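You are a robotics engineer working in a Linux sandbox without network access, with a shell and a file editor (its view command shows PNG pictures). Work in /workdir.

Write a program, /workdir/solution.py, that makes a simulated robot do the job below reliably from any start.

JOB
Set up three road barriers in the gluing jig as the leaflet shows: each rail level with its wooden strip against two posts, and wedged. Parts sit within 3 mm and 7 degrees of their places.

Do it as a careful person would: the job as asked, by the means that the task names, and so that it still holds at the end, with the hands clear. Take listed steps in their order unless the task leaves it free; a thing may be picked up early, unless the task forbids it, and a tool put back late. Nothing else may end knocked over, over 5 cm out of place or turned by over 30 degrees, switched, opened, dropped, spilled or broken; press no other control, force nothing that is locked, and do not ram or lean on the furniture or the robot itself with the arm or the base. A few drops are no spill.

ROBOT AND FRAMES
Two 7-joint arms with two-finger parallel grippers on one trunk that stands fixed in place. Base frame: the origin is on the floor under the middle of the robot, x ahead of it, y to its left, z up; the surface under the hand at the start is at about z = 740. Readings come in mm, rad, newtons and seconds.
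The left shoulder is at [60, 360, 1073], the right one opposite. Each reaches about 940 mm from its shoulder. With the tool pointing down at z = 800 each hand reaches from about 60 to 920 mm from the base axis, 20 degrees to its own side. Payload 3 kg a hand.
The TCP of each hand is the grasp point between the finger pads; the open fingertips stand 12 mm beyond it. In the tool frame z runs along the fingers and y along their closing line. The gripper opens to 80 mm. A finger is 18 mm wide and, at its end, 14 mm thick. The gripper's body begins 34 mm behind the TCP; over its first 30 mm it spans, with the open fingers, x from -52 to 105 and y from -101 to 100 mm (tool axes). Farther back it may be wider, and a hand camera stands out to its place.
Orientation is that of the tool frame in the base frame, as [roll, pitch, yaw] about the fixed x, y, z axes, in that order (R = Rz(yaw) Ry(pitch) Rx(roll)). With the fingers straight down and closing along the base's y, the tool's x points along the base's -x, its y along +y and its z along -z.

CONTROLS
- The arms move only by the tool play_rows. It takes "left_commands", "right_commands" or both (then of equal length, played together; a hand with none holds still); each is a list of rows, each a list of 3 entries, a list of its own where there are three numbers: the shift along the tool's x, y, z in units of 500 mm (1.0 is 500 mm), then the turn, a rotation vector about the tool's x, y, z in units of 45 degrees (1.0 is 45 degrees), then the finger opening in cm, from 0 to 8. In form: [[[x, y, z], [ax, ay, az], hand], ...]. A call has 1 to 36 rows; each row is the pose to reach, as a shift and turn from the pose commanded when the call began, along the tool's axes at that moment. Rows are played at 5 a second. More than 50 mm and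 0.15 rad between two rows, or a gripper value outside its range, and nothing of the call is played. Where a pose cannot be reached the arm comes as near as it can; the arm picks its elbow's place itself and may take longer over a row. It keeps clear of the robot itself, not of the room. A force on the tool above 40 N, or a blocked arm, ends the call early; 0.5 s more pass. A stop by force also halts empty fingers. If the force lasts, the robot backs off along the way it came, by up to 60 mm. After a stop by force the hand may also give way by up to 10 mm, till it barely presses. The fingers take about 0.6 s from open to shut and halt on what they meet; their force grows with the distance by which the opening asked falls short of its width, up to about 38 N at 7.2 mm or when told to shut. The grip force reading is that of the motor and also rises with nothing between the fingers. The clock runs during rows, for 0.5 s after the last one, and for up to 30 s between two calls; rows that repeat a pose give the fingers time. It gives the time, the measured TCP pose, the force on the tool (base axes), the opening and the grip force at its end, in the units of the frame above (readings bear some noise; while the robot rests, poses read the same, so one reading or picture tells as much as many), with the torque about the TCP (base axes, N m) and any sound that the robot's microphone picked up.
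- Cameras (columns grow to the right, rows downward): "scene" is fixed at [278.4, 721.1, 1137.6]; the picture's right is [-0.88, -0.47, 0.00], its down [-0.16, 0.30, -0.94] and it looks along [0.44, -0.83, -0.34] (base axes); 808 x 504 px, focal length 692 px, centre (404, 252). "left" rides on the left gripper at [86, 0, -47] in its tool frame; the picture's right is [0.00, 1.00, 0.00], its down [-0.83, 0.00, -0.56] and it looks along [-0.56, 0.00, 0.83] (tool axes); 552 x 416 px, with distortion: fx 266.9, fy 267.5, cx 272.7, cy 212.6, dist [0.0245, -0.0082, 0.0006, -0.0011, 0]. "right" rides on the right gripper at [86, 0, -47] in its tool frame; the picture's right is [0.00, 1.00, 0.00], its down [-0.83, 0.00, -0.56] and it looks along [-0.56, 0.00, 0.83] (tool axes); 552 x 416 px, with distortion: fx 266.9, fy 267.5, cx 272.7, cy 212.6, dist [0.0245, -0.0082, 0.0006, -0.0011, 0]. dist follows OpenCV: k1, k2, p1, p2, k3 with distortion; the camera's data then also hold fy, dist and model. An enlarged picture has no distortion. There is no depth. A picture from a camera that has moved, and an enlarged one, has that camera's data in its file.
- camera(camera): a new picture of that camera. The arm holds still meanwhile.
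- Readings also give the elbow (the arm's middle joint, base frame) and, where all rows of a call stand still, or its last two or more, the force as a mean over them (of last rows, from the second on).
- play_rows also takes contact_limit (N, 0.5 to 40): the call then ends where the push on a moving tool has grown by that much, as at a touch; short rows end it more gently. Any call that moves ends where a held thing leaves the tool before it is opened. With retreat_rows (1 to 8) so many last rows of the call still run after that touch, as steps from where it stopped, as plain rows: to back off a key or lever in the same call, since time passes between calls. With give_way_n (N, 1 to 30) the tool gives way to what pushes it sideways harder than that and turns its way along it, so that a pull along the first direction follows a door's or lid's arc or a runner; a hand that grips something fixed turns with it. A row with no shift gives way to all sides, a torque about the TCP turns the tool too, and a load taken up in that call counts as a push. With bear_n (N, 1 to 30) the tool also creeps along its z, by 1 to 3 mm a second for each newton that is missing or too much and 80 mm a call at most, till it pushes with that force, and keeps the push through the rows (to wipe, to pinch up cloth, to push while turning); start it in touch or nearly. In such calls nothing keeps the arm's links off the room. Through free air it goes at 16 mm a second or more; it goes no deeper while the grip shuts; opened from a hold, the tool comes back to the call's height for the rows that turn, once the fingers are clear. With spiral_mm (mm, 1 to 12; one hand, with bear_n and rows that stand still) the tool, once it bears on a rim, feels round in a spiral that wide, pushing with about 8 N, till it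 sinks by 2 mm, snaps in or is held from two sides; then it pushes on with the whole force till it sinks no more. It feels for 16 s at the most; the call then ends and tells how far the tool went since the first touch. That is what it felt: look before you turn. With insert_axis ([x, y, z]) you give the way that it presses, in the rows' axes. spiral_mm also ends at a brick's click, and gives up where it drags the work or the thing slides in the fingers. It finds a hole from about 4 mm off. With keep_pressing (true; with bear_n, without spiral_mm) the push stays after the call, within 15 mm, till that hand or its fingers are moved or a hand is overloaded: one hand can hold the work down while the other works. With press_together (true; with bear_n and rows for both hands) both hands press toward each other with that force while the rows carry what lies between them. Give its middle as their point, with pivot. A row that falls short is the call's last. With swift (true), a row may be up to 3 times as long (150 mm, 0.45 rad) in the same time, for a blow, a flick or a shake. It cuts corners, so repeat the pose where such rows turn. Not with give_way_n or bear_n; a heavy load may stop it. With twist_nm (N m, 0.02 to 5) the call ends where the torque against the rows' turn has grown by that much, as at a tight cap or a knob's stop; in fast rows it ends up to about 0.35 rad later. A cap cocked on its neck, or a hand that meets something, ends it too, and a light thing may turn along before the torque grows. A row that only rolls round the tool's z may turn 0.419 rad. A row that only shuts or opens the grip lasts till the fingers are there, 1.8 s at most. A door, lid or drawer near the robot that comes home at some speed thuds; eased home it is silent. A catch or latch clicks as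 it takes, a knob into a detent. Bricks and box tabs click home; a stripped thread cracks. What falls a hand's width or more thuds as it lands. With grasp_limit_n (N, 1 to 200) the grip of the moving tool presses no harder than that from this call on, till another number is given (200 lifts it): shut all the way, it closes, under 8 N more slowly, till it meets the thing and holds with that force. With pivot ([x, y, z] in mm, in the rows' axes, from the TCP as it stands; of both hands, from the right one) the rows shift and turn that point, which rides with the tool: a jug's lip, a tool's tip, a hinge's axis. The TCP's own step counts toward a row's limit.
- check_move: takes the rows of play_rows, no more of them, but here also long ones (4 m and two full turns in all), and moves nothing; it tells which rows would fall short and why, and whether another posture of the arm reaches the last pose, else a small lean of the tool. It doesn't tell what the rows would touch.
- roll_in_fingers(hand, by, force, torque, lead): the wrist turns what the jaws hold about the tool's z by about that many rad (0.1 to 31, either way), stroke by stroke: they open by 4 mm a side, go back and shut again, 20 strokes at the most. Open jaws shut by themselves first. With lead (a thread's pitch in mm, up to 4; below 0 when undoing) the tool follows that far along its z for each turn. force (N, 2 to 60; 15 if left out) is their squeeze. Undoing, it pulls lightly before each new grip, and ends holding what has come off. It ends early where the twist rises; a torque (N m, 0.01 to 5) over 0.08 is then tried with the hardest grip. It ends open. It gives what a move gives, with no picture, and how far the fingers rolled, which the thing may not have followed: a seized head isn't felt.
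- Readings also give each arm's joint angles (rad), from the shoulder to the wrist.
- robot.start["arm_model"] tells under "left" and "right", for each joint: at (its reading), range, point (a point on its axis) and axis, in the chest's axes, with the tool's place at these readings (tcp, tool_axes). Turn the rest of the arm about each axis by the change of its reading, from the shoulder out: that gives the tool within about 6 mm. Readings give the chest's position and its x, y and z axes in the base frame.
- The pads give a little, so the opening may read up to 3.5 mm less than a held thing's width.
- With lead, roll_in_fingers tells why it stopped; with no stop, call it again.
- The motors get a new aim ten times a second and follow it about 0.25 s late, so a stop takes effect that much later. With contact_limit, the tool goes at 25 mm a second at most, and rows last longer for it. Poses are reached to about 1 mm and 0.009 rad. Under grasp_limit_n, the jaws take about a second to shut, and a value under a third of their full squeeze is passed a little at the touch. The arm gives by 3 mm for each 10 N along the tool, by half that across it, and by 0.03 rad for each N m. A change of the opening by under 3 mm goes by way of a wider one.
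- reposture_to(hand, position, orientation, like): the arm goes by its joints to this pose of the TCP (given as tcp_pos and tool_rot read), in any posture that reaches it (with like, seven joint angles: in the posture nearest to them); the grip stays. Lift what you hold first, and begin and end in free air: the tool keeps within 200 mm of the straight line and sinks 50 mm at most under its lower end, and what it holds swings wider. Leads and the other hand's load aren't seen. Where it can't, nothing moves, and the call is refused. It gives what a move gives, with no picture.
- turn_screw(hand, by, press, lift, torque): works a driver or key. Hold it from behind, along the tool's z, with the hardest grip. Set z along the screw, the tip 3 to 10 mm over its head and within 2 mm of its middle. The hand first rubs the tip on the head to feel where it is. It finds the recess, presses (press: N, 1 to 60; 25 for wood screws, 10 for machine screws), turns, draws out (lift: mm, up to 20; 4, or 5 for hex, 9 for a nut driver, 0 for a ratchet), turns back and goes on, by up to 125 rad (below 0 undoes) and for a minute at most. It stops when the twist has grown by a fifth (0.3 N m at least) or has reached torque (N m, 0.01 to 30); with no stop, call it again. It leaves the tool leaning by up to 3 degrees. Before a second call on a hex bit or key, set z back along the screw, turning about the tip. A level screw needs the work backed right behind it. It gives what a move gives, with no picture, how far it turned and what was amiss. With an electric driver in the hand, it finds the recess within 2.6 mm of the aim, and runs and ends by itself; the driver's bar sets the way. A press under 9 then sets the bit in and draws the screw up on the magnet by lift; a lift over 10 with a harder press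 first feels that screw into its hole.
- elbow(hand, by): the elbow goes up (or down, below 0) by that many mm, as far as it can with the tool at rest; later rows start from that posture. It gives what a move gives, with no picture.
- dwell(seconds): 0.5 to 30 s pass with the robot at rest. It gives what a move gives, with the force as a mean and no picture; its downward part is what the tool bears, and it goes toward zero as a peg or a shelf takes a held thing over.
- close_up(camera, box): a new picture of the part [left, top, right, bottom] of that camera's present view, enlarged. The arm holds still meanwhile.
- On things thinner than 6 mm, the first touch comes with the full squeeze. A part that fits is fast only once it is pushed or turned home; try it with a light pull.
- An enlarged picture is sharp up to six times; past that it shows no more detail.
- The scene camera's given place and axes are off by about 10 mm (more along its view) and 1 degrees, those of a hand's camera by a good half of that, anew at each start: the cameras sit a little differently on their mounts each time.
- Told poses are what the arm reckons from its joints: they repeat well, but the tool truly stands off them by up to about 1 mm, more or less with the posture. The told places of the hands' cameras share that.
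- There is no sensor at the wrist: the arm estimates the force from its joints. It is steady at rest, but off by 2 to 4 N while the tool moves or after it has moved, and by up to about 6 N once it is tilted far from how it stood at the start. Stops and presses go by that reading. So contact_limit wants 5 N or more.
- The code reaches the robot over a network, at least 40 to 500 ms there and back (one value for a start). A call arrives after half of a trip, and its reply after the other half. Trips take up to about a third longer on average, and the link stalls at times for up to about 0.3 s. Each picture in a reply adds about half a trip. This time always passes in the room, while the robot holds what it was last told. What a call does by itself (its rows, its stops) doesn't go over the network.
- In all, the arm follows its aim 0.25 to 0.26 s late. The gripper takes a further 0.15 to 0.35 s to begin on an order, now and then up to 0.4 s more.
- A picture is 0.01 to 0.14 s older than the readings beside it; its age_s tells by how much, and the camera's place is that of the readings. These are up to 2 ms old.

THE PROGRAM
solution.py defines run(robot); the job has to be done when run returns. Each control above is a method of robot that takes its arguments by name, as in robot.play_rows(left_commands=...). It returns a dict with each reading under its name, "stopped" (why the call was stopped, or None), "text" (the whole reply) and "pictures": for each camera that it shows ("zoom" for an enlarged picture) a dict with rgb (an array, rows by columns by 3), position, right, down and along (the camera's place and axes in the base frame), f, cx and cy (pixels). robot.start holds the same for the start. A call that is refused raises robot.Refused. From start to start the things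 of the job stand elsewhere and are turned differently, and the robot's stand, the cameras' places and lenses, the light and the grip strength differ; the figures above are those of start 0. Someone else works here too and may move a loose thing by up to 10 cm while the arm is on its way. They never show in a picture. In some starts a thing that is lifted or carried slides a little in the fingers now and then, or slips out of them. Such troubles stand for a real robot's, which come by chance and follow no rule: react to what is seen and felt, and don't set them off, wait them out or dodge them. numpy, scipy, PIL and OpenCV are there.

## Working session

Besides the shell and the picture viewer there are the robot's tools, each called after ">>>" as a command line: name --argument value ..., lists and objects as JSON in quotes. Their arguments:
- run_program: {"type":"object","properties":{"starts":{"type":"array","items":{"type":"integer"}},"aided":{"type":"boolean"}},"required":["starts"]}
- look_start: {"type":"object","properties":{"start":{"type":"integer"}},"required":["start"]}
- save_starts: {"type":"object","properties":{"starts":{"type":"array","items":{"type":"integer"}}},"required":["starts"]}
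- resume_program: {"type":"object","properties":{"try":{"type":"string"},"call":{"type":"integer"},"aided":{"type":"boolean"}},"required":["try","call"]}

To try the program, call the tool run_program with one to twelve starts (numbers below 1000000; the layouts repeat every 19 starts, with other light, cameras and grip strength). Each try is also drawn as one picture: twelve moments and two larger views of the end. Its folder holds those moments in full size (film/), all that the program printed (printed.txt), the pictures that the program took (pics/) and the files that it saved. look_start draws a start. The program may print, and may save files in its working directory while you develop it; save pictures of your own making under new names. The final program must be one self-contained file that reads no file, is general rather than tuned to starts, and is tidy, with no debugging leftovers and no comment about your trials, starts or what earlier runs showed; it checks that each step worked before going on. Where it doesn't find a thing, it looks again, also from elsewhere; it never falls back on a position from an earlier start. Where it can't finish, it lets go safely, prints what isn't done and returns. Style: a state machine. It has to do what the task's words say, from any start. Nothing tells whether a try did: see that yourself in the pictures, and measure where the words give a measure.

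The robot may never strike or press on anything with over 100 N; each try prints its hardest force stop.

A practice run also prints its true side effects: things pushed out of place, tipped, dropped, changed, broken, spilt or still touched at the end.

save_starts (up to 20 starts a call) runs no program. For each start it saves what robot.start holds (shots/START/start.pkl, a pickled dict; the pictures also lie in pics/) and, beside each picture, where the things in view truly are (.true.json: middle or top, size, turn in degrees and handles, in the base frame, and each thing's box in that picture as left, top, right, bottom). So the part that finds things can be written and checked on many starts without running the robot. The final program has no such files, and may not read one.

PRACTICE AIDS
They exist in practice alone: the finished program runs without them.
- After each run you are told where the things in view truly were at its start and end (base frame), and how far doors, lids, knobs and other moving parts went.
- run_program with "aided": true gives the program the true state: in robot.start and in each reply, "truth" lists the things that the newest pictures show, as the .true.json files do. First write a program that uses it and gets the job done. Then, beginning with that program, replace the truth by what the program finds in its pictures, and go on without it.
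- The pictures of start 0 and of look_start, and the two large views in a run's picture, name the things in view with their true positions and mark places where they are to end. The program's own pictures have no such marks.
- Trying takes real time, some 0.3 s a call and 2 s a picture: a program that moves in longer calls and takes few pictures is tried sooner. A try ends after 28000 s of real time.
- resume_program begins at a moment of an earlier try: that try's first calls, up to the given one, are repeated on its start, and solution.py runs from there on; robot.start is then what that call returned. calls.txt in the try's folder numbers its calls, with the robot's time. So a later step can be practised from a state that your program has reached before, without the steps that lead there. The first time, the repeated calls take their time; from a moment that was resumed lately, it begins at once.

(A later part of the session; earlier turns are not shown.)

```bash
cd /workdir; cat src/c_vision.py
```

```text
# ---------------------------------------------------------------- pictures

COLOURS = ("red", "blue", "dark", "wood", "paper")

# How stiffly a fit is tied to its first pose: three shifts, then three turns.
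FREE = np.diag([0.02, 0.02, 0.02, 5.0, 5.0, 5.0])
FLAT = np.diag([0.02, 0.02, 1e5, 1e9, 1e9, 5.0])
SLIDING = np.diag([0.4, 0.4, 400, 3e7, 3e7, 3e3])
UNTURNED = np.diag([0.02, 0.02, 0.02, 1e9, 1e9, 1e9])


def ramp(values, zero, one):
    return np.clip((values - zero) / (one - zero), 0, 1)


def camera_pose(picture):
    u, _, v = np.linalg.svd(np.array([picture["right"], picture["down"], picture["along"]]).T)
    return pose(u @ v, picture["position"])


def colour_cast(rgb):
    """The tint of the grey bench in a picture."""
    pixels = cv2.blur(rgb, (5, 5))[::4, ::4].reshape(-1, 3) + 1.0
    tints = (pixels / pixels.mean(1, keepdims=True))[pixels.mean(1) > 60]
    cast = np.ones(3)
    for width in (0.25, 0.1, 0.05):
        near = np.abs(tints - cast).max(1) < width
        cast = np.median(tints[near], axis=0) if near.any() else cast
    return cast


class View:
    """An undistorted picture with its camera's pose and the parts of the robot that were in the way."""

    def __init__(self, picture, hand, mount, cast, blockers):
        self.hand, self.cast, self.blockers = hand, cast, blockers
        self.rgb, self.f = np.asarray(picture["rgb"], np.uint8), float(picture["f"])
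        self.centre = np.array([picture["cx"], picture["cy"]]) - 0.5
        if "dist" in picture:
            plain, lens = (np.array([[self.f, 0, self.centre[0]], [0, f, self.centre[1]], [0, 0, 1]])
                           for f in (self.f, picture["fy"]))
            maps = cv2.initUndistortRectifyMap(lens, np.array(picture["dist"], float), None, plain,
                                               self.rgb.shape[1::-1], cv2.CV_32FC1)
            self.rgb = cv2.remap(self.rgb, *maps, cv2.INTER_LINEAR, borderMode=cv2.BORDER_REPLICATE)
        self.size = np.array(self.rgb.shape[1::-1])
        self.told = camera_pose(picture)
        self.frame = self.told @ mount
        self.tone = cv2.GaussianBlur(16 * np.sqrt(self.rgb + np.float32(8)), (0, 0), 0.8)
        self._colours, self._layers = None, {}

    @property
    def eye(self):
        return self.frame[:3, 3]

    def without_blockers(self):
        self.blockers = []
        return self

    def project(self, points):
        seen = (points - self.eye) @ self.frame[:3, :3]
        return self.centre + self.f * seen[..., :2] / np.maximum(seen[..., 2:], 1e-3)

    def scale(self, points):
        """Pixels for each mm at these points."""
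        return self.f / np.maximum((points - self.eye) @ self.frame[:3, 2], 20.0)

    def covers(self, pixels, border=3):
        return ((pixels > border) & (pixels < self.size - 1 - border)).all(-1)

    def ground(self, pixels, height):
        """Where the rays through these pixels come down to a height."""
        flat = (np.asarray(pixels, float) - self.centre) / self.f
        rays = flat @ self.frame[:3, :2].T + self.frame[:3, 2]
        return self.eye + rays * (height - self.eye[2]) / np.minimum(rays[..., 2:], -0.05)

    def read(self, image, points):
        """The image's values at a two-dimensional array of points of the room."""
        return cv2.remap(image, self.project(points).astype(np.float32), None, cv2.INTER_LINEAR,
                         borderMode=cv2.BORDER_REPLICATE)

    def open_to(self, points, others=()):
        """Which points lie in the picture with nothing known in front of them."""
        clear = self.covers(self.project(points))
        for things, grow in ((self.blockers, 0.8), (others, -0.4)):
            for thing in things:
                if clear.any():
                    clear[clear] = ~thing.hides(points[clear], self.eye, grow)
        return clear

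    @property
    def colours(self):
        """For each material, how much each pixel looks like it, from 0 to 255."""
        if self._colours is None:
            r, g, b = cv2.split(cv2.GaussianBlur(self.rgb / self.cast.astype(np.float32), (0, 0), 0.8))
            light, warmth = np.percentile(g[::4, ::4], 70), (r - b) / (r + b + 40)
            redness, yellowness = (r - g) / (r + g + 30), (g - b) / (np.abs(r - b) + 10)
            greenness = ramp((g - np.maximum(r, b)) / (g + 30), 0.04, 0.1)
            masks = {
                "red": ramp(redness, 0.18, 0.3) * ramp(redness - yellowness, 0.1, 0.18),
                "blue": ramp(warmth, -0.17, -0.27),
                "dark": ramp(r / light, 0.58, 0.3) * ramp(np.abs(warmth), 0.34, 0.22) * (1 - greenness),
                "wood": ramp(warmth, 0.08, 0.13) * ramp(redness, 0.3, 0.22) * ramp(redness, -0.02, 0.0),
                "paper": ramp(g / light, 0.85, 1.1) * ramp(warmth, 0.0, 0.02) * ramp(warmth, 0.13, 0.09),
                "cloth": np.maximum(greenness, ramp(redness, 0.17, 0.24) * ramp(redness - yellowness, 0.16, 0.1)),
            }
            self._colours = {name: (255 * mask).astype(np.uint8) for name, mask in masks.items()}
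        return self._colours

    def layers(self, shrink):
        """A smaller stack of images: edges in eight directions, then the materials' colours."""
        if shrink not in self._layers:
            size = tuple(int(n) for n in np.round(self.size / shrink))
            tone = cv2.resize(self.tone, size, interpolation=cv2.INTER_AREA)
            dx, dy = (cv2.Sobel(tone, -1, *order, scale=0.125) for order in ((1, 0), (0, 1)))
            cos, sin = (dx * dx - dy * dy).sum(2), 2 * (dx * dy).sum(2)
            power = np.hypot(cos, sin) + 1e-6
            edges = [np.maximum((cos * np.cos(angle) + sin * np.sin(angle)) / power, 0) ** 3 * power / (power + 50)
                     for angle in np.arange(8, dtype=np.float32) * np.float32(np.pi / 4)]
            edges = [cv2.blur(cv2.dilate(edge, np.ones((3, 3))), (3, 3)) for edge in edges]
            colours = [cv2.resize(self.colours[name], size, interpolation=cv2.INTER_AREA) / np.float32(255)
                       for name in COLOURS]
            stack = np.array(edges + colours, np.float32)
            stack[:, cv2.resize(self.outline(self.blockers), size) > 0] = 0.25
            stack[:, [0, -1]] = stack[:, :, [0, -1]] = 0.25
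            self._layers = {shrink: stack}
        return self._layers[shrink]

    def outline(self, things, grow=1):
        """A mask of the pixels that these things cover."""
        mask = np.zeros(self.rgb.shape[:2], np.uint8)
        for thing in things:
            for solid in thing.shape.solids:
                corners = carry(thing.frame, solid.corners)
                if ((corners - self.eye) @ self.frame[:3, 2]).min() > 5:
                    cv2.fillConvexPoly(mask, cv2.convexHull(self.project(corners).round().astype(np.int32)), 1)
        return cv2.dilate(mask, np.ones((2 * grow + 1, 2 * grow + 1), np.uint8))


class Edges:
    """The points on a thing's edges that face a camera, and the material that shows to either side."""

    def __init__(self, thing, view, gap, most=10000):
        shape, eye = thing.shape, carry(inverse(thing.frame), view.eye)
        chosen = np.argsort(np.arange(len(shape.points)) * 0.618034 % 1)[:most]
        points, along = shape.points[chosen], shape.along[chosen]
        across = cross(along, unit(points - eye))
        facing = (np.linalg.norm(across, axis=1) > 0.25) & ~shape.hides(points, eye)
        points, along, across = points[facing], along[facing], unit(across[facing])
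        self.sides = np.stack([shape.shows(points + way * gap * across, eye) for way in (-1, 1)], axis=1)
        self.points = carry(thing.frame, points)
        self.along, self.across = along @ thing.frame[:3, :3].T, across @ thing.frame[:3, :3].T
        self.view, self.gap = view, gap
        self.colours = [name for name in COLOURS if name in shape.materials]

    def keep(self, chosen):
        self.points, self.along, self.across, self.sides = (
            values[chosen] for values in (self.points, self.along, self.across, self.sides))

    @property
    def probes(self):
        return self.points[:, None] + self.gap * np.array([[-1], [1]]) * self.across[:, None]

    @property
    def weights(self):
        """Outlines count fully, creases less, and those of the rail's rounded faces hardly."""
        creases = np.where(np.isin(self.sides[:, 0], ("blue", "brown")), 0.08, 0.4)
        return np.where(self.sides[:, 0] != self.sides[:, 1], 1.0, creases)

    def search(self, reach):
        """How far across each edge the picture's best matching edge lies, in mm, and its strength."""
        view, pixel = self.view, 1 / self.view.scale(self.points)[:, None]
        half = int(max(3, reach / np.median(pixel)))
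        steps = np.arange(-half - 2, half + 3)
        lines = self.points[:, None] + (steps * pixel)[..., None] * self.across[:, None]
        tone = sum(view.read(view.tone, lines + (way * pixel * self.along)[:, None]) for way in (-2, 0, 2)) / 3
        slope = np.linalg.norm(tone[:, 2:] - tone[:, :-2], axis=2) / 2
        before, here, after = slope[:, :-2], slope[:, 1:-1], slope[:, 2:]
        merit = (here >= before) * (here > after) * here / (here + 8) * np.exp(-(steps[2:-2] / half) ** 2)
        for name in self.colours:
            way = np.diff((self.sides == name).astype(int), axis=1)
            share = view.read(view.colours[name], lines) / 255
            merit = merit * np.where(way != 0, 0.3 + np.maximum(way * (share[:, 4:] - share[:, :-4]), -0.25), 1)
        best = np.arange(len(merit)), merit.argmax(1)
        nudge = (before[best] - after[best]) / np.minimum(2 * (before[best] - 2 * here[best] + after[best]), -1e-6)
        return (steps[2:-2][best[1]] + np.clip(nudge, -0.5, 0.5)) * pixel[:, 0], here[best] * (merit[best] > 0)


def measure(thing, view, reach, others=()):
    """Edge points in the thing's frame, the normals of the planes in which the camera sees them, and weights."""
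    edges = Edges(thing, view, 1.2 / view.scale(thing.middle))
    edges.keep(view.open_to(edges.points, others))
    if len(edges.points) < 5:
        return np.zeros((0, 3)), np.zeros((0, 3)), np.zeros(0)
    offsets, strengths = edges.search(reach)
    normals = unit(cross(edges.along, edges.points + offsets[:, None] * edges.across - view.eye))
    return carry(inverse(thing.frame), edges.points), normals, edges.weights * ramp(strengths, 2.0, 6.0)


def fit(thing, views, reaches, hold=FREE, others=()):
    """The thing, moved so that its edges lie on those in the views; hold ties it to its present pose."""
    first, frame = thing, thing.frame
    for reach in reaches:
        parts = []
        for view in views:
            points, normals, weights = measure(thing.at(frame), view, reach, others)
            blur = np.hypot(0.12, 0.45 / view.scale(carry(frame, points)))
            parts.append((points, normals, normals @ view.eye, weights * (0.2 / blur) ** 2, blur))
        points, normals, offsets, weights, blur = (np.concatenate(values) for values in zip(*parts))
        for width in (1.0, 0.5, 0.25, 0.15):
            placed, middle = carry(frame, points), carry(frame, thing.shape.middle)
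            errors = (placed * normals).sum(1) - offsets
            trust = weights / (1 + (errors / np.maximum(width * reach, blur)) ** 2)
            slopes = np.hstack([normals, cross(placed - middle, normals)])
            gone = np.r_[middle - first.middle, rotvec(frame[:3, :3] @ first.frame[:3, :3].T)]
            step = np.linalg.solve((slopes.T * trust) @ slopes + hold + 10 * FREE,
                                   -(slopes.T * trust) @ errors - hold @ gone)
            frame = shift(*step[:3]) @ turned(frame, spin(step[3:]), middle)
    return thing.at(frame)


def judge(thing, views, others=()):
    """How well the views bear a thing out (0 to 1), and the largest share of it that one of them shows."""
    merits, shares = [], []
    for view in views:
        pixel = 1 / view.scale(thing.middle)
        edges = Edges(thing, view, max(0.6, 1.5 * pixel))
        clear = view.open_to(edges.points, others)
        if clear.sum() < 10:
            continue
        edges.keep(clear)
        offsets, strengths = edges.search(1.2)
        found = ramp(strengths, 1.5, 4.0) * np.exp(-(offsets / (0.35 + pixel)) ** 2)
        looks = np.concatenate([view.read(view.colours[name], edges.probes)[edges.sides == name] / 255
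                                for name in edges.colours] + [[0.5]])
        merits.append(np.average(found, weights=edges.weights) * ramp(looks.mean(), 0.05, 0.65))
        shares.append(clear.mean())
    return (np.average(merits, weights=shares), max(shares)) if shares else (0.0, 0.0)


def sweep(kind, views, turns, spots, slack, resting=False, count=4):
    """Tries a shape in every turn with its middle at (or, resting, above) every spot; gives the best matches."""
    shape, found = SHAPES[kind], []
    centre = spots.mean(0)
    for turn in turns:
        lift = -EZ * ((shape.corners - shape.middle) @ turn[2]).min() * resting
        thing, merit = Thing(kind, pose(turn, centre + lift - turn @ shape.middle)), 0
        for view in views:
            stack = view.layers(max(1.0, round(2 * slack * float(view.scale(centre)) / 1.5) / 2))
            edges = Edges(thing, view, slack, 220)
            run = view.project(edges.points + 0.1 * edges.along) - view.project(edges.points)
            layers = [np.round(np.arctan2(run[:, 0], -run[:, 1]) / (np.pi / 8)).astype(int) % 8]
            points, weights = [edges.points], [edges.weights / max(edges.weights.sum(), 1)]
            own = max(np.isin(edges.sides, edges.colours).sum(), 1)
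            for name in edges.colours:
                inside = (edges.sides == name).ravel()
                points.append(edges.probes.reshape(-1, 3))
                layers.append(np.full(len(inside), 8 + COLOURS.index(name)))
                weights.append(np.where(inside, 1, -0.5 * inside.sum() / max((~inside).sum(), 1)) / own)
            merit = merit + read_layers(view, stack, np.vstack(points), np.concatenate(layers),
                                        spots - centre) @ np.concatenate(weights).astype(np.float32)
        found.append((merit.max(), thing.at(shift(*spots[merit.argmax()] - centre) @ thing.frame)))
    return [thing for _, thing in sorted(found, key=lambda pair: -pair[0])[:count]]


def read_layers(view, stack, points, layers, moves):
    """For each move of the points, what each point's own layer holds where the point is seen."""
    size = np.array(stack.shape[:0:-1])
    zoom = size / view.size
    lens = np.vstack([np.c_[np.diag(view.f * zoom), (view.centre + 0.5) * zoom], EZ]) @ view.frame[:3, :3].T
    own, moved_by = (lens @ (points - view.eye).T).astype(np.float32), (lens @ moves.T).astype(np.float32)
    seen = own[:, None] + moved_by[:, :, None]
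    depth = np.maximum(seen[2], 1)
    column, row = (np.clip(seen[k] / depth, 0, size[k] - 1).astype(np.int32) for k in (0, 1))
    return stack.ravel()[(layers.astype(np.int32) * np.int32(size[1]) + row) * np.int32(size[0]) + column]


def grid(centre, reach, step, axes=np.eye(3)):
    """Spots around a centre, as far as the reach along each axis."""
    return centre + block(*(step * np.arange(-(r // step), r // step + 1) for r in reach)) @ axes


def yaws(rests, angles):
    return [about(EZ, angle) @ rest for rest in rests for angle in angles]


def better(*findings):
    return max(findings, key=lambda finding: finding[1])


def end_shift(rail, views, others):
    """How far a rail has to go along its length to end where its colours end."""
    tips = rail.shape.skin[np.abs(rail.shape.skin[:, 1]) > 65][::3]
    probes = np.vstack([tips, tips + 40 * np.sign(tips) * EY])
    shifts = np.arange(-38.0, 39)
    merits = -0.15 * np.abs(shifts)
    for view in views:
        points = probes[view.open_to(carry(rail.frame, probes), others)]
        if len(points):
            eye = carry(inverse(rail.frame), view.eye)
            shown = np.array([rail.shape.shows(points - y * EY, eye - y * EY) for y in shifts])
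            for name, weight in (("blue", 1.0), ("dark", 0.5)):
                own = view.outline([thing for thing in others if name in thing.shape.materials]) == 0
                votes = own * (view.colours[name] / np.float32(255) - np.float32(0.4))
                merits += weight * (shown == name) @ view.read(votes, carry(rail.frame, points)[None])[0]
    return shifts[merits.argmax()]


def best_fit(guesses, views, reaches, hold=FREE, others=()):
    """Fits each guess; gives the best result and its merit."""
    fitted = [fit(guess, views, reaches, hold, others) for guess in guesses]
    best, merit = better(*((thing, judge(thing, views, others)[0]) for thing in fitted))
    slid = end_shift(best, views, others) if best.kind == "rail" and merit > 0.3 else 0
    if abs(slid) > 1:
        best = fit(best.at(best.frame @ shift(y=slid)), views, (2, 1, 0.6), hold, others)
        merit = judge(best, views, others)[0]
    return best, merit
```

```bash
cd /workdir; cat src/f_bench.py
```

```text
# ---------------------------------------------------------------- what is known of the bench

NEEDED = {"post": 6, "rail": 3, "wedge": 3}
SURE, LIKELY = 0.68, 0.5
UPRIGHT = np.eye(3)
LYING = {"post": [about(EY, 103.5), about(EX, 112)],
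         "rail": [about(EY, 90), about(EY, -90)],
         "wedge": [about(EY, 90), about(EY, -84), about(EX, 90), about(EX, -90)]}


def tilt(frame):
    return np.degrees(np.arccos(np.clip(frame[2, 2], -1, 1)))


def leaning(angles, directions):
    return [about(about(EZ, direction) @ EX, angle) for angle in angles for direction in directions]


def unclear(part, merit):
    """Whether one view leaves a doubt; it shows which way round a wedge is only if that stands upright."""
    return merit < SURE or part.kind == "wedge" and tilt(part.frame) > 3


class Bench:
    """The fixtures, the parts and the cloths, as last seen."""

    def __init__(self):
        self.table, self.wall = 740.0, -560.0
        self.fixtures, self.parts, self.cloth = {}, [], np.zeros((0, 3))
        self.cloth_give, self.failures = 6.0, []

    @property
    def jig(self):
        return self.fixtures["jig"]

    def things(self, without=None):
        return [thing for thing in list(self.fixtures.values()) + self.parts if thing is not without]

    def goal(self, place):
        return self.jig.frame @ PLACES[place][1]

    def place_of(self, part):
        """The place in the jig in which a part sits well, if any."""
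        return next((place for place, (kind, _) in enumerate(PLACES)
                     if kind == part.kind and sits_at(part, self.goal(place))), None)

    def loose(self):
        return [part for part in self.parts if self.place_of(part) is None]

    def empty_places(self):
        return sorted(set(range(len(PLACES))) - {self.place_of(part) for part in self.parts})

    def missing(self):
        known = [part.kind for part in self.parts if not part.doubtful]
        return [kind for kind, count in NEEDED.items() if known.count(kind) < count]

    def covering(self, place):
        """The parts in the jig that have to come out before a place can be filled, the topmost last."""
        kind, frame = PLACES[place]
        seated = {self.place_of(part): part for part in self.parts}
        return [seated[later] for later in range(place, len(PLACES))
                if later in seated and PLACES[later][0] != kind and abs(PLACES[later][1][0, 3] - frame[0, 3]) < 55]

    def slide(self, fixture, frame):
        """Notes that a fixture has moved over the table, with the parts that it bears."""
        frame = pose(about(EZ, heading(frame[:, 0])), (*frame[:2, 3], fixture.frame[2, 3]))
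        for part in self.parts:
            if (np.abs(carry(inverse(fixture.frame), part.middle)) < fixture.shape.high)[:2].all():
                part.frame, part.views = frame @ inverse(fixture.frame) @ part.frame, []
        fixture.frame = frame

    def floor(self, points):
        """The points brought down to the table or board under them."""
        points = np.array(points, float)
        points[:, 2] = self.table
        for name, top in (("post board", BOARD_TOP), ("rail board", BOARD_TOP), ("jig", JIG_TOP)):
            if name in self.fixtures:
                board = self.fixtures[name]
                over = (np.abs(carry(inverse(board.frame), points)) < board.shape.high)[:, :2].all(1)
                points[over, 2] = self.table + top
        return points

    def seats(self, kind):
        """The poses that holders give to a part of this kind."""
        frames = [self.goal(place) for place in range(len(PLACES)) if PLACES[place][0] == kind]
        for name, held, frame in HOLDERS:
            if held == kind and name in self.fixtures:
                frames.append(self.fixtures[name].frame @ frame)
        if kind == "rail":
            frames += [frame @ pose(about(EZ, 180)) for frame in frames]
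        return [Thing(kind, frame) for frame in frames]

    def has_room_for(self, thing, without=None):
        """Whether a thing could truly be there: on the bench, and not inside another."""
        skin = thing.skin[::3]
        return -4 < thing.bottom - self.table < 75 and not any(
            (other.gaps(skin) < (0.5 if other.kind in NEEDED or other.kind == "sample" else -2.5)).mean() > 0.25
            for other in self.things(without)
            if np.linalg.norm(other.middle - thing.middle) < other.shape.radius + thing.shape.radius)

    def find_fixture(self, name, views, centre, reach, angles, slack):
        """Searches the level of a point, around it, for a fixture; gives the best match and its merit."""
        guesses = []
        for rough in sweep(name, views, yaws([UPRIGHT], angles), grid(centre, (*reach, 0), slack * 1.5), slack, True, 3):
            spots = grid(np.r_[rough.middle[:2], centre[2]], (slack * 2, slack * 2, 0), slack / 2)
            guesses += sweep(name, views, yaws([rough.frame[:3, :3]], range(-6, 7, 2)), spots, slack / 2, True, 1)
        for guess in guesses:
            guess.frame[2, 3] = centre[2]
        return best_fit(guesses, views, (slack, 3, 1.5), FLAT, self.things(self.fixtures.get(name)))

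    def track(self, view):
        """Finds anew each fixture that a view should show and does not."""
        for name, thing in self.fixtures.items():
            if view.open_to(thing.skin[::40]).mean() > 0.75 and view.scale(thing.middle) > 0.55:
                merit = best_fit([thing], [view], (2, 1.5), FLAT, self.things(thing))[1]
                if merit < 0.45:
                    angles = heading(thing.frame[:, 0]) + np.arange(-36, 37, 6)
                    centre = np.r_[thing.middle[:2], thing.frame[2, 3]]
                    found, new_merit = self.find_fixture(name, [view], centre, (130, 130), angles, 5)
                    if new_merit > max(0.45, merit + 0.15):
                        self.slide(thing, found.frame)

    def find_wall(self, views):
        """Finds the foot of the wall at the bench's right end; till then it is taken to stand by the shoulder."""
        ys = np.arange(self.jig.middle[1] - 470, -1000, -2.0)
        ground = np.dstack(np.meshgrid(self.jig.middle[0] + np.arange(-250, 250, 5.0), ys, [self.table]))
        shares = np.zeros(len(ys) - 6)
        for view in views:
            tone = view.read(view.tone, ground).mean(2)
            clear = view.open_to(ground[6:].reshape(-1, 3)).reshape(len(shares), -1)
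            shares = np.maximum(shares, (clear * ramp(tone[6:] - tone[:-6], 6, 16)).sum(1) / (clear.sum(1) + 20))
        if shares.max() > 0.45:
            self.wall = ys[shares.argmax()]

    def map_cloth(self, views):
        """Finds the top of the cloths: within their outline in all views, the height at which the views agree best."""
        ground = np.dstack(np.meshgrid(np.arange(300, 1100, 2.5), np.arange(-720, 720, 2.5), [self.table]))
        ballots = []
        for view in views:
            cloth = cv2.morphologyEx((view.colours["cloth"] > 127).astype(np.uint8), cv2.MORPH_OPEN, np.ones((3, 3)))
            cloth = cv2.dilate(cv2.morphologyEx(cloth, cv2.MORPH_CLOSE, np.ones((11, 11))), np.ones((3, 3)))
            ballot = np.where(cloth > 0, 1, np.where(view.outline(self.parts) > 0, 0, -2)).astype(np.float32)
            ballot[view.outline(view.blockers, 8) > 0] = ballot[[0, -1]] = ballot[:, [0, -1]] = 0
            ballots.append(ballot)
        heights, standing, agreement = np.arange(5, 150, 5), True, []
        for height in heights:
            votes = [view.read(ballot, ground + height * EZ) for view, ballot in zip(views, ballots)]
            standing = standing & (sum(votes) >= 2)
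            shades = []
            for view, vote in zip(views, votes):
                shade = view.read(view.tone, ground + height * EZ).sum(2)
                shade = (shade - cv2.blur(shade, (7, 7))) * (vote != 0)
                shades.append(shade / np.sqrt(cv2.blur(shade ** 2, (7, 7)) + 16))
            pairs = cv2.GaussianBlur(sum(shades) ** 2 - sum(shade ** 2 for shade in shades), (0, 0), 4)
            agreement.append(np.where(standing, pairs, -np.inf))
        ground[..., 2] += cv2.medianBlur(heights[np.argmax(agreement, axis=0)].astype(np.uint8), 7)
        covered = cv2.morphologyEx(np.isfinite(agreement[0]).astype(np.uint8), cv2.MORPH_OPEN, np.ones((7, 7)))
        self.cloth = ground[::2, ::2][covered[::2, ::2] > 0]

    def blobs(self, view, colour):
        """Patches of a colour that nothing known accounts for, each as points on the bench, largest first."""
        alike_in_colour = {colour, "paper"} | ({"red"} if colour == "dark" else set())
        known = [thing for thing in self.things() if alike_in_colour & set(thing.shape.materials)]
        cloth = cv2.morphologyEx((view.colours["cloth"] > 127).astype(np.uint8), cv2.MORPH_OPEN, np.ones((7, 7)))
        taken = view.outline(known, 3) | view.outline(view.blockers, 6) | cv2.dilate(cloth, np.ones((5, 5)))
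        mask = ((view.colours[colour] > 190) & (taken == 0)).astype(np.uint8)
        count, labels = cv2.connectedComponents(cv2.dilate(mask, np.ones((5, 5))))
        found = []
        for label in range(1, count):
            points = view.ground(np.argwhere((labels == label) & (mask > 0))[:, ::-1],
                                 self.table + (28 if colour == "red" else 12))
            middle = points.mean(0)
            area = len(points) / view.scale(middle) ** 2
            if 60 < area < 9000 and 260 < middle[0] < 980 and abs(middle[1]) < 680:
                found.append((area, points))
        return [points for _, points in sorted(found, key=lambda pair: -pair[0])]

    def recognise(self, kind, views, patch, without=None, thorough=False):
        """The part of this kind that best explains a patch, and its merit; likely poses are tried first."""
        others, centre = self.things(without), patch.mean(0)
        if kind == "rail":
            run = heading(np.linalg.eigh(np.cov(patch[:, :2].T))[1][:, 1])
            axes = about(EZ, run).T
            spare = np.clip((230 - np.ptp(patch @ axes[0])) / 2, 25, 90)
            spots = grid(centre, (spare, 22, 0), 2.0, axes)
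            angles = [run + side + nudge for side in (-90, 90) for nudge in (-3, -1.5, 0, 1.5, 3)]
            rounds = [yaws([UPRIGHT] + LYING[kind], angles),
                      yaws([about(EY, roll) for roll in (-65, -35, 35, 65)], angles)]
        else:
            spots = grid(centre, (36, 36, 0), 3.0)
            angles = range(0, 360, 12)
            upright = yaws([UPRIGHT], angles[:15] if kind == "post" else angles)
            rounds = [upright, yaws(LYING[kind], angles), yaws(leaning((14,), range(0, 360, 60)), angles)]
            if thorough:
                rounds.append(yaws(leaning(range(35, 180, 24), range(0, 360, 30)), angles[::2]))
        spots, best = self.floor(spots), (None, 0.0)
        for turns in [None] + rounds:
            if turns is None:
                guesses = [seat for seat in self.seats(kind) if seat.gaps(patch[::5]).min() < 15]
            else:
                guesses = sweep(kind, views, turns, spots, 1.8, True, 5)
            for guess in guesses:
                found = self.refit(guess, views, (1.5, 1, 0.6) if turns is None else (4, 2, 1, 0.6), others)
                if found[1] > best[1] and self.has_room_for(found[0], without):
                    best = found
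            if best[1] > SURE:
                break
        return self.either_way(best, views, others)

    def update(self, part, view):
        """Brings a known part up to date by a new view, or forgets it; tells whether it is still there."""
        others, views = self.things(part), [view]
        if judge(part, views, others)[1] < 0.3:
            return True
        seen, merit = best_fit([part], views, (3, 1.5, 0.8), SLIDING, others)
        one_view_will_do = part.kind == "post"
        if one_view_will_do or not part.settled or merit < 0.4 or miss(part.kind, seen.frame, part.frame)[0] > 3:
            seen, merit = self.refit(part, views, (3, 1.5, 0.8), others)
            if merit < SURE:
                seen, merit = better((seen, merit), self.recognise(part.kind, views, part.skin, part))
            if merit < LIKELY - 0.1:
                self.parts.remove(part)
                return False
            if part.views and not one_view_will_do and miss(part.kind, seen.frame, part.frame)[0] < 15:
                more = part.views[-2:] + views
                both = self.either_way(better(*(self.refit(guess, more, (3, 1.5, 0.8), others)
                                                for guess in (part, seen))), more, others)[0]
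                placed, placed_merit = best_fit([both], views, (1.5, 0.8), SLIDING, others)
                if placed_merit > merit - 0.15:
                    seen, views = placed, more
            changed = part.doubtful or max(miss(part.kind, seen.frame, part.frame)) > 6
            part.doubtful = changed and unclear(seen, merit)
            part.views = views
        part.frame = seen.frame
        return True

    def refit(self, guess, views, reaches, others):
        """Fits a part freely and, where it nearly rests flat, resting flat; gives the better with its merit."""
        free, merit = best_fit([guess], views, reaches, FREE, others)
        found = [(free, merit - 0.08)]
        ups = [twin[2, :3] for rest in [UPRIGHT] + LYING[guess.kind] for twin in alike(guess.kind, pose(rest))]
        up = max((free.frame[:3, :3] @ up for up in ups), key=lambda up: up[2])
        if up[2] > (0.8 if guess.kind == "rail" else 0.98):
            flat = free.at(turned(free.frame, spin(unit(cross(up, EZ)) * np.arccos(min(up[2], 1))), free.middle))
            ray, seats = flat.middle - views[-1].eye, self.seats(guess.kind)
            on_edge = guess.kind == "rail" and abs(flat.frame[2, 2]) > 0.5
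            levels = {round(seat.bottom - self.table, 1) for seat in seats} | {0.0, BOARD_TOP, JIG_TOP}
            for level in levels:
                drop = flat.bottom - self.table - level
                low = flat.at(shift(*ray * drop / max(-ray[2], 10)) @ flat.frame)
                seated = any(np.linalg.norm((seat.middle - low.middle) * (1, 1, 5)) < 5 for seat in seats)
                borne = abs(self.floor([low.middle])[0, 2] - low.bottom) < 1 and not on_edge
                if abs(drop) < 14 and (seated or borne):
                    low, low_merit = best_fit([low], views, (1.5, 0.8), FLAT, others)
                    if seated or not any((other.gaps(low.skin[::7]) < -2).mean() > 0.02 for other in others):
                        found.append((low, low_merit + 0.04))
        return better(*found)

    def either_way(self, found, views, others):
        """A wedge looks much the same after half a turn about its length; gives the better of the two."""
        part = found[0]
        if part is None or part.kind != "wedge":
            return found
        return better(found, self.refit(part.at(part.frame @ WEDGE_FLIP), views, (2, 1, 0.6), others))
```

```bash
cd /workdir; cat src/g_plan.py
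```

```text
# ---------------------------------------------------------------- grips and plans

PAD_MIDDLE, FINGERTIP = 3.5, 12.2
HOVER = 65.0
# High enough to clear the bench even when the part has sagged in the fingers.
CARRY_HEIGHTS = {"post": 92.0, "rail": 150.0, "wedge": 98.0}
# Out of the other hand's way, with the camera toward the jig.
PARKS = {"left": camera_station((310, 590, 1090), -55, 44), "right": camera_station((345, -460, 1070), 50, 44)}
# Here the upper arm stands upright, so that it can turn back without the elbow swinging out.
UNTWIST_AT = {hand: tool_pose((590, 300 * SIDE[hand], 1060), -30 * SIDE[hand]) for hand in HANDS}

# A leaning post rights itself; a wedge stands surest when let go toward its slanted face.
WAYS_TO_REST = {"post": [[UPRIGHT], leaning([15], range(0, 360, 90)), leaning([30], range(0, 360, 90)), LYING["post"]],
                "rail": [LYING["rail"], [UPRIGHT]],
                "wedge": [[about(EY, -1.3)], LYING["wedge"]]}

# frame: the tool in the part's frame; firm: good enough to set the part into the jig.
Grip = namedtuple("Grip", "frame width cost firm")
# goal: the part's next pose; place: its place in the jig, or None on the table; taker: the other hand's grip.
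Plan = namedtuple("Plan", "cost part hand grip opening goal place taker")


def grips(closing, approach, pad, tilts, width, cost, firm):
    """Grips with the pads' middle at a point of the part, tilted about the closing line."""
    found = []
    for angle, y in itertools.product(tilts, (closing, -closing)):
        z = about(closing, angle) @ approach
        frame = pose(np.array([cross(y, z), y, z]).T, np.array(pad) - PAD_MIDDLE * z)
        found.append(Grip(frame, width, cost, firm))
    return found


def post_grips():
    tilts = [0] + [side * angle for angle in (10, 20, 30, 38, 47, 60, 75, 90, 105) for side in (-1, 1)]
    found = [grips(EX, -EZ, (0, 0, z), tilts, 22.5, cost, True) for z, cost in ((26, 1), (30, 0), (35, 4), (39, 12))]
    found += [grips(EY, -EZ, (x, 0, z), tilts, 11.3, 15, False) for x in (-10, 10) for z in (24, 32)]
    found += [grips(axis, -EZ, side * 6 * cross(axis, EZ) + 3 * EZ, range(-180, 180, 15), 39.0, 20, False)
              for axis in (EX, EY) for side in (-1, 1)]
    return sum(found, [])


def wedge_grips():
    found = [grips(EY, -EZ, (-7, 0, z), range(-30, 31, 10), 24.0, cost, True) for z, cost in ((45, 0), (49, 1), (53, 8))]
    for z, cost in ((46, 2), (36, 2), (24, 6), (10, 10)):
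        found.append(grips(EY, -EZ, (-4.2 - z / 19, 0, z), range(-180, 180, 10), 24.0, cost, False))
        found += [grips(EY, -EZ, (side * 5.5 - 4.2 - z / 19, 0, z), range(-180, 180, 10), 24.0, cost + 4, False)
                  for side in (-1, 1)]
        found.append(grips(about(EY, -3) @ EX, about(EY, -3) @ -EZ, (-4.2 - z / 19, 0, z),
                           range(-180, 180, 15), 9.0 + z / 9.5, cost + 12, False))
    return sum(found, [])


def rail_grips():
    """Across the thickness to set it in; by the fingertips across the width to lift it where it lies flat."""
    found = [grips(EX, -up * EZ, (0, side * y, up * z), range(-30, 31, 10), 6.6, cost, True)
             for y in (0, 22, 34, 45) for side in {y > 0 and -1 or 1, 1} for up in (-1, 1)
             for z, cost in ((1.5, 0), (6.5, 8))]
    for y, side, roll, (depth, cost) in itertools.product((-75, -55, -38, -20, 20, 38, 55, 75), (-1, 1),
                                                          range(-12, 13, 6), ((1.5, 10), (4.0, 4), (7.0, 0))):
        closing, approach = about(EY, roll) @ EZ, side * about(EY, roll) @ EX
        pad = (-1.3, y, 0) + (depth + PAD_MIDDLE - FINGERTIP) * approach
        found.append(grips(closing, approach, pad, [0], 21.0, cost + abs(roll) / 3 + abs(y) / 8, False))
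    # The camera should see the rail's nearer end.
    return [grip._replace(cost=grip.cost + 12 * (grip.frame[1, 3] * grip.frame[1, 0] < 25)) for grip in sum(found, [])]


GRIPS = {"post": post_grips(), "rail": rail_grips(), "wedge": wedge_grips()}


def backed(tool, distance=HOVER):
    return tool @ shift(z=-distance)


def meeting_pose(hand, lean, height):
    """Where a hand holds a rail out for the other one."""
    return tool_pose((470, 35 * SIDE[hand], height), -90 * SIDE[hand], (0, lean, 0))


class Space:
    """Everything that one hand must keep clear of, as points."""

    def __init__(self, bench, chain, without=None, extra=()):
        points = np.vstack([thing.skin for thing in bench.things(without) + list(extra)])
        slack = np.r_[np.zeros(len(points)), np.full(len(bench.cloth), bench.cloth_give)]
        points = np.vstack([points, bench.cloth])
        order = np.argsort(points[:, 2])
        self.points, self.slack = points[order], slack[order]
        self.heights, self.table, self.wall, self.chain = self.points[:, 2].copy(), bench.table, bench.wall, chain
        self.tree = cKDTree(np.vstack([self.points[::7], [(0, 0, 0)]]))

    def gap(self, thing):
        """The room around a thing, up to 20 mm."""
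        corners = carry(thing.frame, thing.shape.corners)
        low, high = corners.min(0) - 20, corners.max(0) + 20
        first = np.searchsorted(self.heights, low[2])
        x, y = self.points[first:, :2].T
        near = first + np.flatnonzero((x > low[0]) & (x < high[0]) & (y > low[1]) & (y < high[1]))
        gap = min(20.0, corners[:, 2].min() - self.table, low[1] - self.wall)
        return min(gap, (thing.gaps(self.points[near]) + self.slack[near]).min()) if len(near) else gap

    def finger_gap(self, tool, opening):
        return min(self.gap(Thing("finger", tool @ pose(about(EZ, turn)) @ shift(y=opening / 2), FINGER))
                   for turn in (0, 180))

    def body_gap(self, tool):
        return self.gap(Thing("gripper", tool, GRIPPER))

    def strain(self, tools):
        """For each tool pose, how awkward it is for the arm; infinite where it is out of reach."""
        tools = np.asarray(tools).reshape(-1, 4, 4)
        strain, down = np.full(len(tools), np.inf), tools[:, 2, 2] < -0.35
        if down.any():
            joints, reached = self.chain.solve(tools[down])
            forearm = self.chain.forearm(joints)
            reached &= forearm[..., 1].min(1) > self.wall + ELBOW_RADIUS + 10
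            reached &= np.minimum(self.tree.query(forearm, distance_upper_bound=80)[0],
                                  forearm[..., 2] - self.table).min(1) > 70
            strain[down] = np.where(reached, 30 * np.maximum(0.95 - joints[:, 3], 0) + 0.6 * joints[:, 6] ** 2
                                    + 6 * np.arccos(np.clip(-tools[down, 2, 2], -1, 1)), np.inf)
        return strain

    def crowding(self, tool, width, spares):
        """How tight it is around the gripper at a pose (infinite if it won't go), and the best opening."""
        body = self.body_gap(tool)
        options = [(np.inf, width)]
        for spare in spares if body > 1.5 else ():
            gap = self.finger_gap(tool, width + 2 * spare)
            if gap > 0.25:
                options.append((1.5 * max(10 - body, 0) + 4 * max(3 - gap, 0) + max(5 - spare, 0), width + 2 * spare))
                if gap > 3:
                    break
        return min(options)

    def route(self, start, goal, opening, load=None):
        """A list of poses from start to goal that is in reach and clear; load is a thing in the tool's frame."""
        def room(tool):
            gap = min(self.body_gap(tool), self.finger_gap(tool, opening))
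            return min(gap, self.gap(load.at(tool @ load.frame))) if load else gap

        wanted, best = min(11.0, room(start) - 1, room(goal) - 1), (min(1.0, room(start) - 1), None)
        for rise, inward in ((None, 0), (0, 0), (60, 0), (60, 1), (150, 0), (150, 1), (-100, 1)):
            stops = [start, goal]
            if rise is not None:
                height = np.clip(max(start[2, 3], goal[2, 3]) + rise, self.table + 100, self.table + 340)
                stops[1:1] = [shift(inward * (520 - end[0, 3]), 0, height - end[2, 3]) @ end for end in stops]
            path = [tool for leg in zip(stops, stops[1:]) for tool in self.chain.between(*leg, 28.0)]
            if np.isfinite(self.strain(path[min(2, len(path) - 1):])).all():
                gap = min(map(room, path))
                if gap >= wanted:
                    return path
                best = max(best, (gap, path), key=lambda pair: pair[0])
        if best[1] is None:
            raise Trouble("no clear way for the arm")
        return best[1]


class Planner:
    """Finds the ways in which one part can be taken and brought nearer to a place in the jig."""

    def __init__(self, rig, bench, part):
        self.bench, self.part, self.grips = bench, part, GRIPS[part.kind]
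        self.spaces = {hand: Space(bench, rig.chains[hand], part, [Thing("berth", PARKS[OTHER[hand]], BERTH)])
                       for hand in HANDS}
        self.known = {}

    def holds(self, hand, frame, choices, taking):
        """The grips with which a hand can take (or leave) the part at a pose: (cost, grip, opening), best first."""
        if not choices:
            return []
        space, tools = self.spaces[hand], frame @ np.array([grip.frame for grip in choices])
        lifted = shift(z=CARRY_HEIGHTS[self.part.kind]) @ tools
        strains = space.strain(np.concatenate([tools, backed(tools), lifted]))
        found = []
        for grip, tool, strain in zip(choices, tools, strains.reshape(3, -1).max(0)):
            if np.isfinite(strain):
                key = hand, taking, tool.tobytes()
                    self.known[key] = space.crowding(tool, grip.width, (7, 4, 2.2) if taking else (3.2, 1.8))
                crowding, opening = self.known[key]
                failed = sum(max(1 - sum(apart(tool, tried)) / 40, 0) for tried in self.bench.failures)
                if np.isfinite(crowding):
                    found.append((grip.cost / 2 + strain + crowding + 25 * failed, grip, opening))
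        return sorted(found, key=lambda option: option[0])

    def transfers(self, hand, takes, goal, place, extra):
        """A plan for each way of taking the part with which the hand can also leave it at a goal."""
        leaves = {id(grip): cost for cost, grip, _ in self.holds(hand, goal, [take[1] for take in takes], False)}
        return [Plan(extra + cost + leaves[id(grip)], self.part, hand, grip, opening, goal, place, None)
                for cost, grip, opening in takes if id(grip) in leaves]

    def direct(self, place, frame=None):
        """One hand takes the part and sets it in; at the end of the arm's reach a post goes in near edge first."""
        frame, plans = self.part.frame if frame is None else frame, []
        seat, firm = self.bench.goal(place), [grip for grip in self.grips if grip.firm]
        for hand in HANDS:
            takes, found = self.holds(hand, frame, firm, True), []
            for lean in (0, 4, 7, 10) if self.part.kind == "post" else (0,):
                leant = turned(seat, about(seat[:3, 1], -lean), carry(seat, self.part.shape.low * EX))
                for goal in alike(self.part.kind, leant):
                    found += self.transfers(hand, takes, goal, place, 3 * lean)
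                if found:
                    break
            plans += found
        return cheapest(plans)

    def handed_over(self, place, frame=None):
        """One hand lifts a flat rail by its edges; the other takes it by its faces and sets it in."""
        if self.part.kind != "rail":
            return None
        frame, plans = self.part.frame if frame is None else frame, []
        for hand in HANDS:
            takes = self.holds(hand, frame, [grip for grip in self.grips if not grip.firm], True)
            for goal in alike("rail", self.bench.goal(place)) if takes else ():
                for more, taker, _ in self.holds(OTHER[hand], goal, [g for g in self.grips if g.firm], False)[:12]:
                    plans += itertools.islice(
                        (Plan(30 + cost + more, self.part, hand, grip, opening, goal, place, taker)
                         for cost, grip, opening in takes if self.meeting(hand, grip.frame, taker) is not None), 1)
        return cheapest(plans)

    def meeting(self, hand, hold, taker):
        """The pose in which a hand can offer the rail for the other hand's grip, or None."""
        between = inverse(hold) @ taker.frame
        if between[0, 3] > -68 or between[0, 0] > 0 or GRIPPER.gaps(carry(between, GRIPPER.skin)).min(1).min() < 4:
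            return None
        for height, lean in itertools.product((160, 115), (45, -45)):
            tool = meeting_pose(hand, lean, self.bench.table + height)
            needs = ((hand, tool), (OTHER[hand], tool @ between), (OTHER[hand], tool @ between @ shift(60, 0, -45)))
            if all(np.isfinite(self.spaces[who].strain(frame)[0]) and self.spaces[who].body_gap(frame) > 12
                   for who, frame in needs):
                return tool
        return None

    def table_spots(self):
        """Bare spots of the table that both hands reach, the handiest first."""
        spots = self.bench.floor(grid(np.array([500.0, 20, 0]), (120, 240, 0), 30.0))
        room = self.spaces["left"].tree.query(spots)[0]
        order = np.argsort(np.linalg.norm(spots[:, :2] - (520, 20), axis=1) + 4 * np.maximum(85 - room, 0))
        return [spots[k] for k in order if spots[k, 2] == self.bench.table and room[k] > 40]

    def table_poses(self, turns):
        spots, poses = self.table_spots(), []
        for spot, turn in itertools.product(spots[:1] + spots[7:22:7], turns):
            thing = self.part.at(pose(turn, spot - turn @ self.part.shape.middle))
            thing = thing.at(shift(z=self.bench.table - thing.bottom) @ thing.frame)
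            if self.spaces["left"].tree.query(thing.skin[::5])[0].min() > 22:
                poses.append(thing.frame)
        return poses

    def resting_turns(self):
        """Ways to leave the part on the table, the most useful first."""
        angles = (0, 180, 30, -30, 150, -150, 60, -60, 120, -120, 90, -90)
        return [yaws(turns, angles) for turns in WAYS_TO_REST[self.part.kind]]

    def onto_table(self, takes, rounds, useful=lambda frame: True):
        """The best way to put the part on the table with one of these grips; takes are by hand."""
        for turns in rounds:
            plans = []
            for rank, goal in enumerate(self.table_poses(turns)):
                if plans and rank % len(turns) == 0:
                    break
                for hand, options in takes.items():
                    plans += self.transfers(hand, options, goal, None, 35)
            plans = {id(plan.goal): plan for plan in sorted(plans, key=lambda plan: -plan.cost)}.values()
            for plan in sorted(plans, key=lambda plan: plan.cost)[:6]:
                if useful(plan.goal):
                    return plan
        return None

    def all_takes(self):
        most = 10 if tilt(self.part.frame) < 25 else 200
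        return {hand: self.holds(hand, self.part.frame, self.grips, True)[:most] for hand in HANDS}

    def relayed(self, place):
        """The part goes onto the table first, to be stood up or to be taken again by the other hand."""
        def useful(frame):
            if self.part.kind != "rail" and tilt(frame) > 5:
                return tilt(frame) < tilt(self.part.frame) - 25
            return bool(self.direct(place, frame) or self.handed_over(place, frame))

        return self.onto_table(self.all_takes(), self.resting_turns(), useful)

    def set_aside(self):
        """The part goes to a bare spot of the table, in whatever way it can."""
        return self.onto_table(self.all_takes(), self.resting_turns())


def cheapest(plans):
    return min((plan for plan in plans if plan), key=lambda plan: plan.cost, default=None)
```

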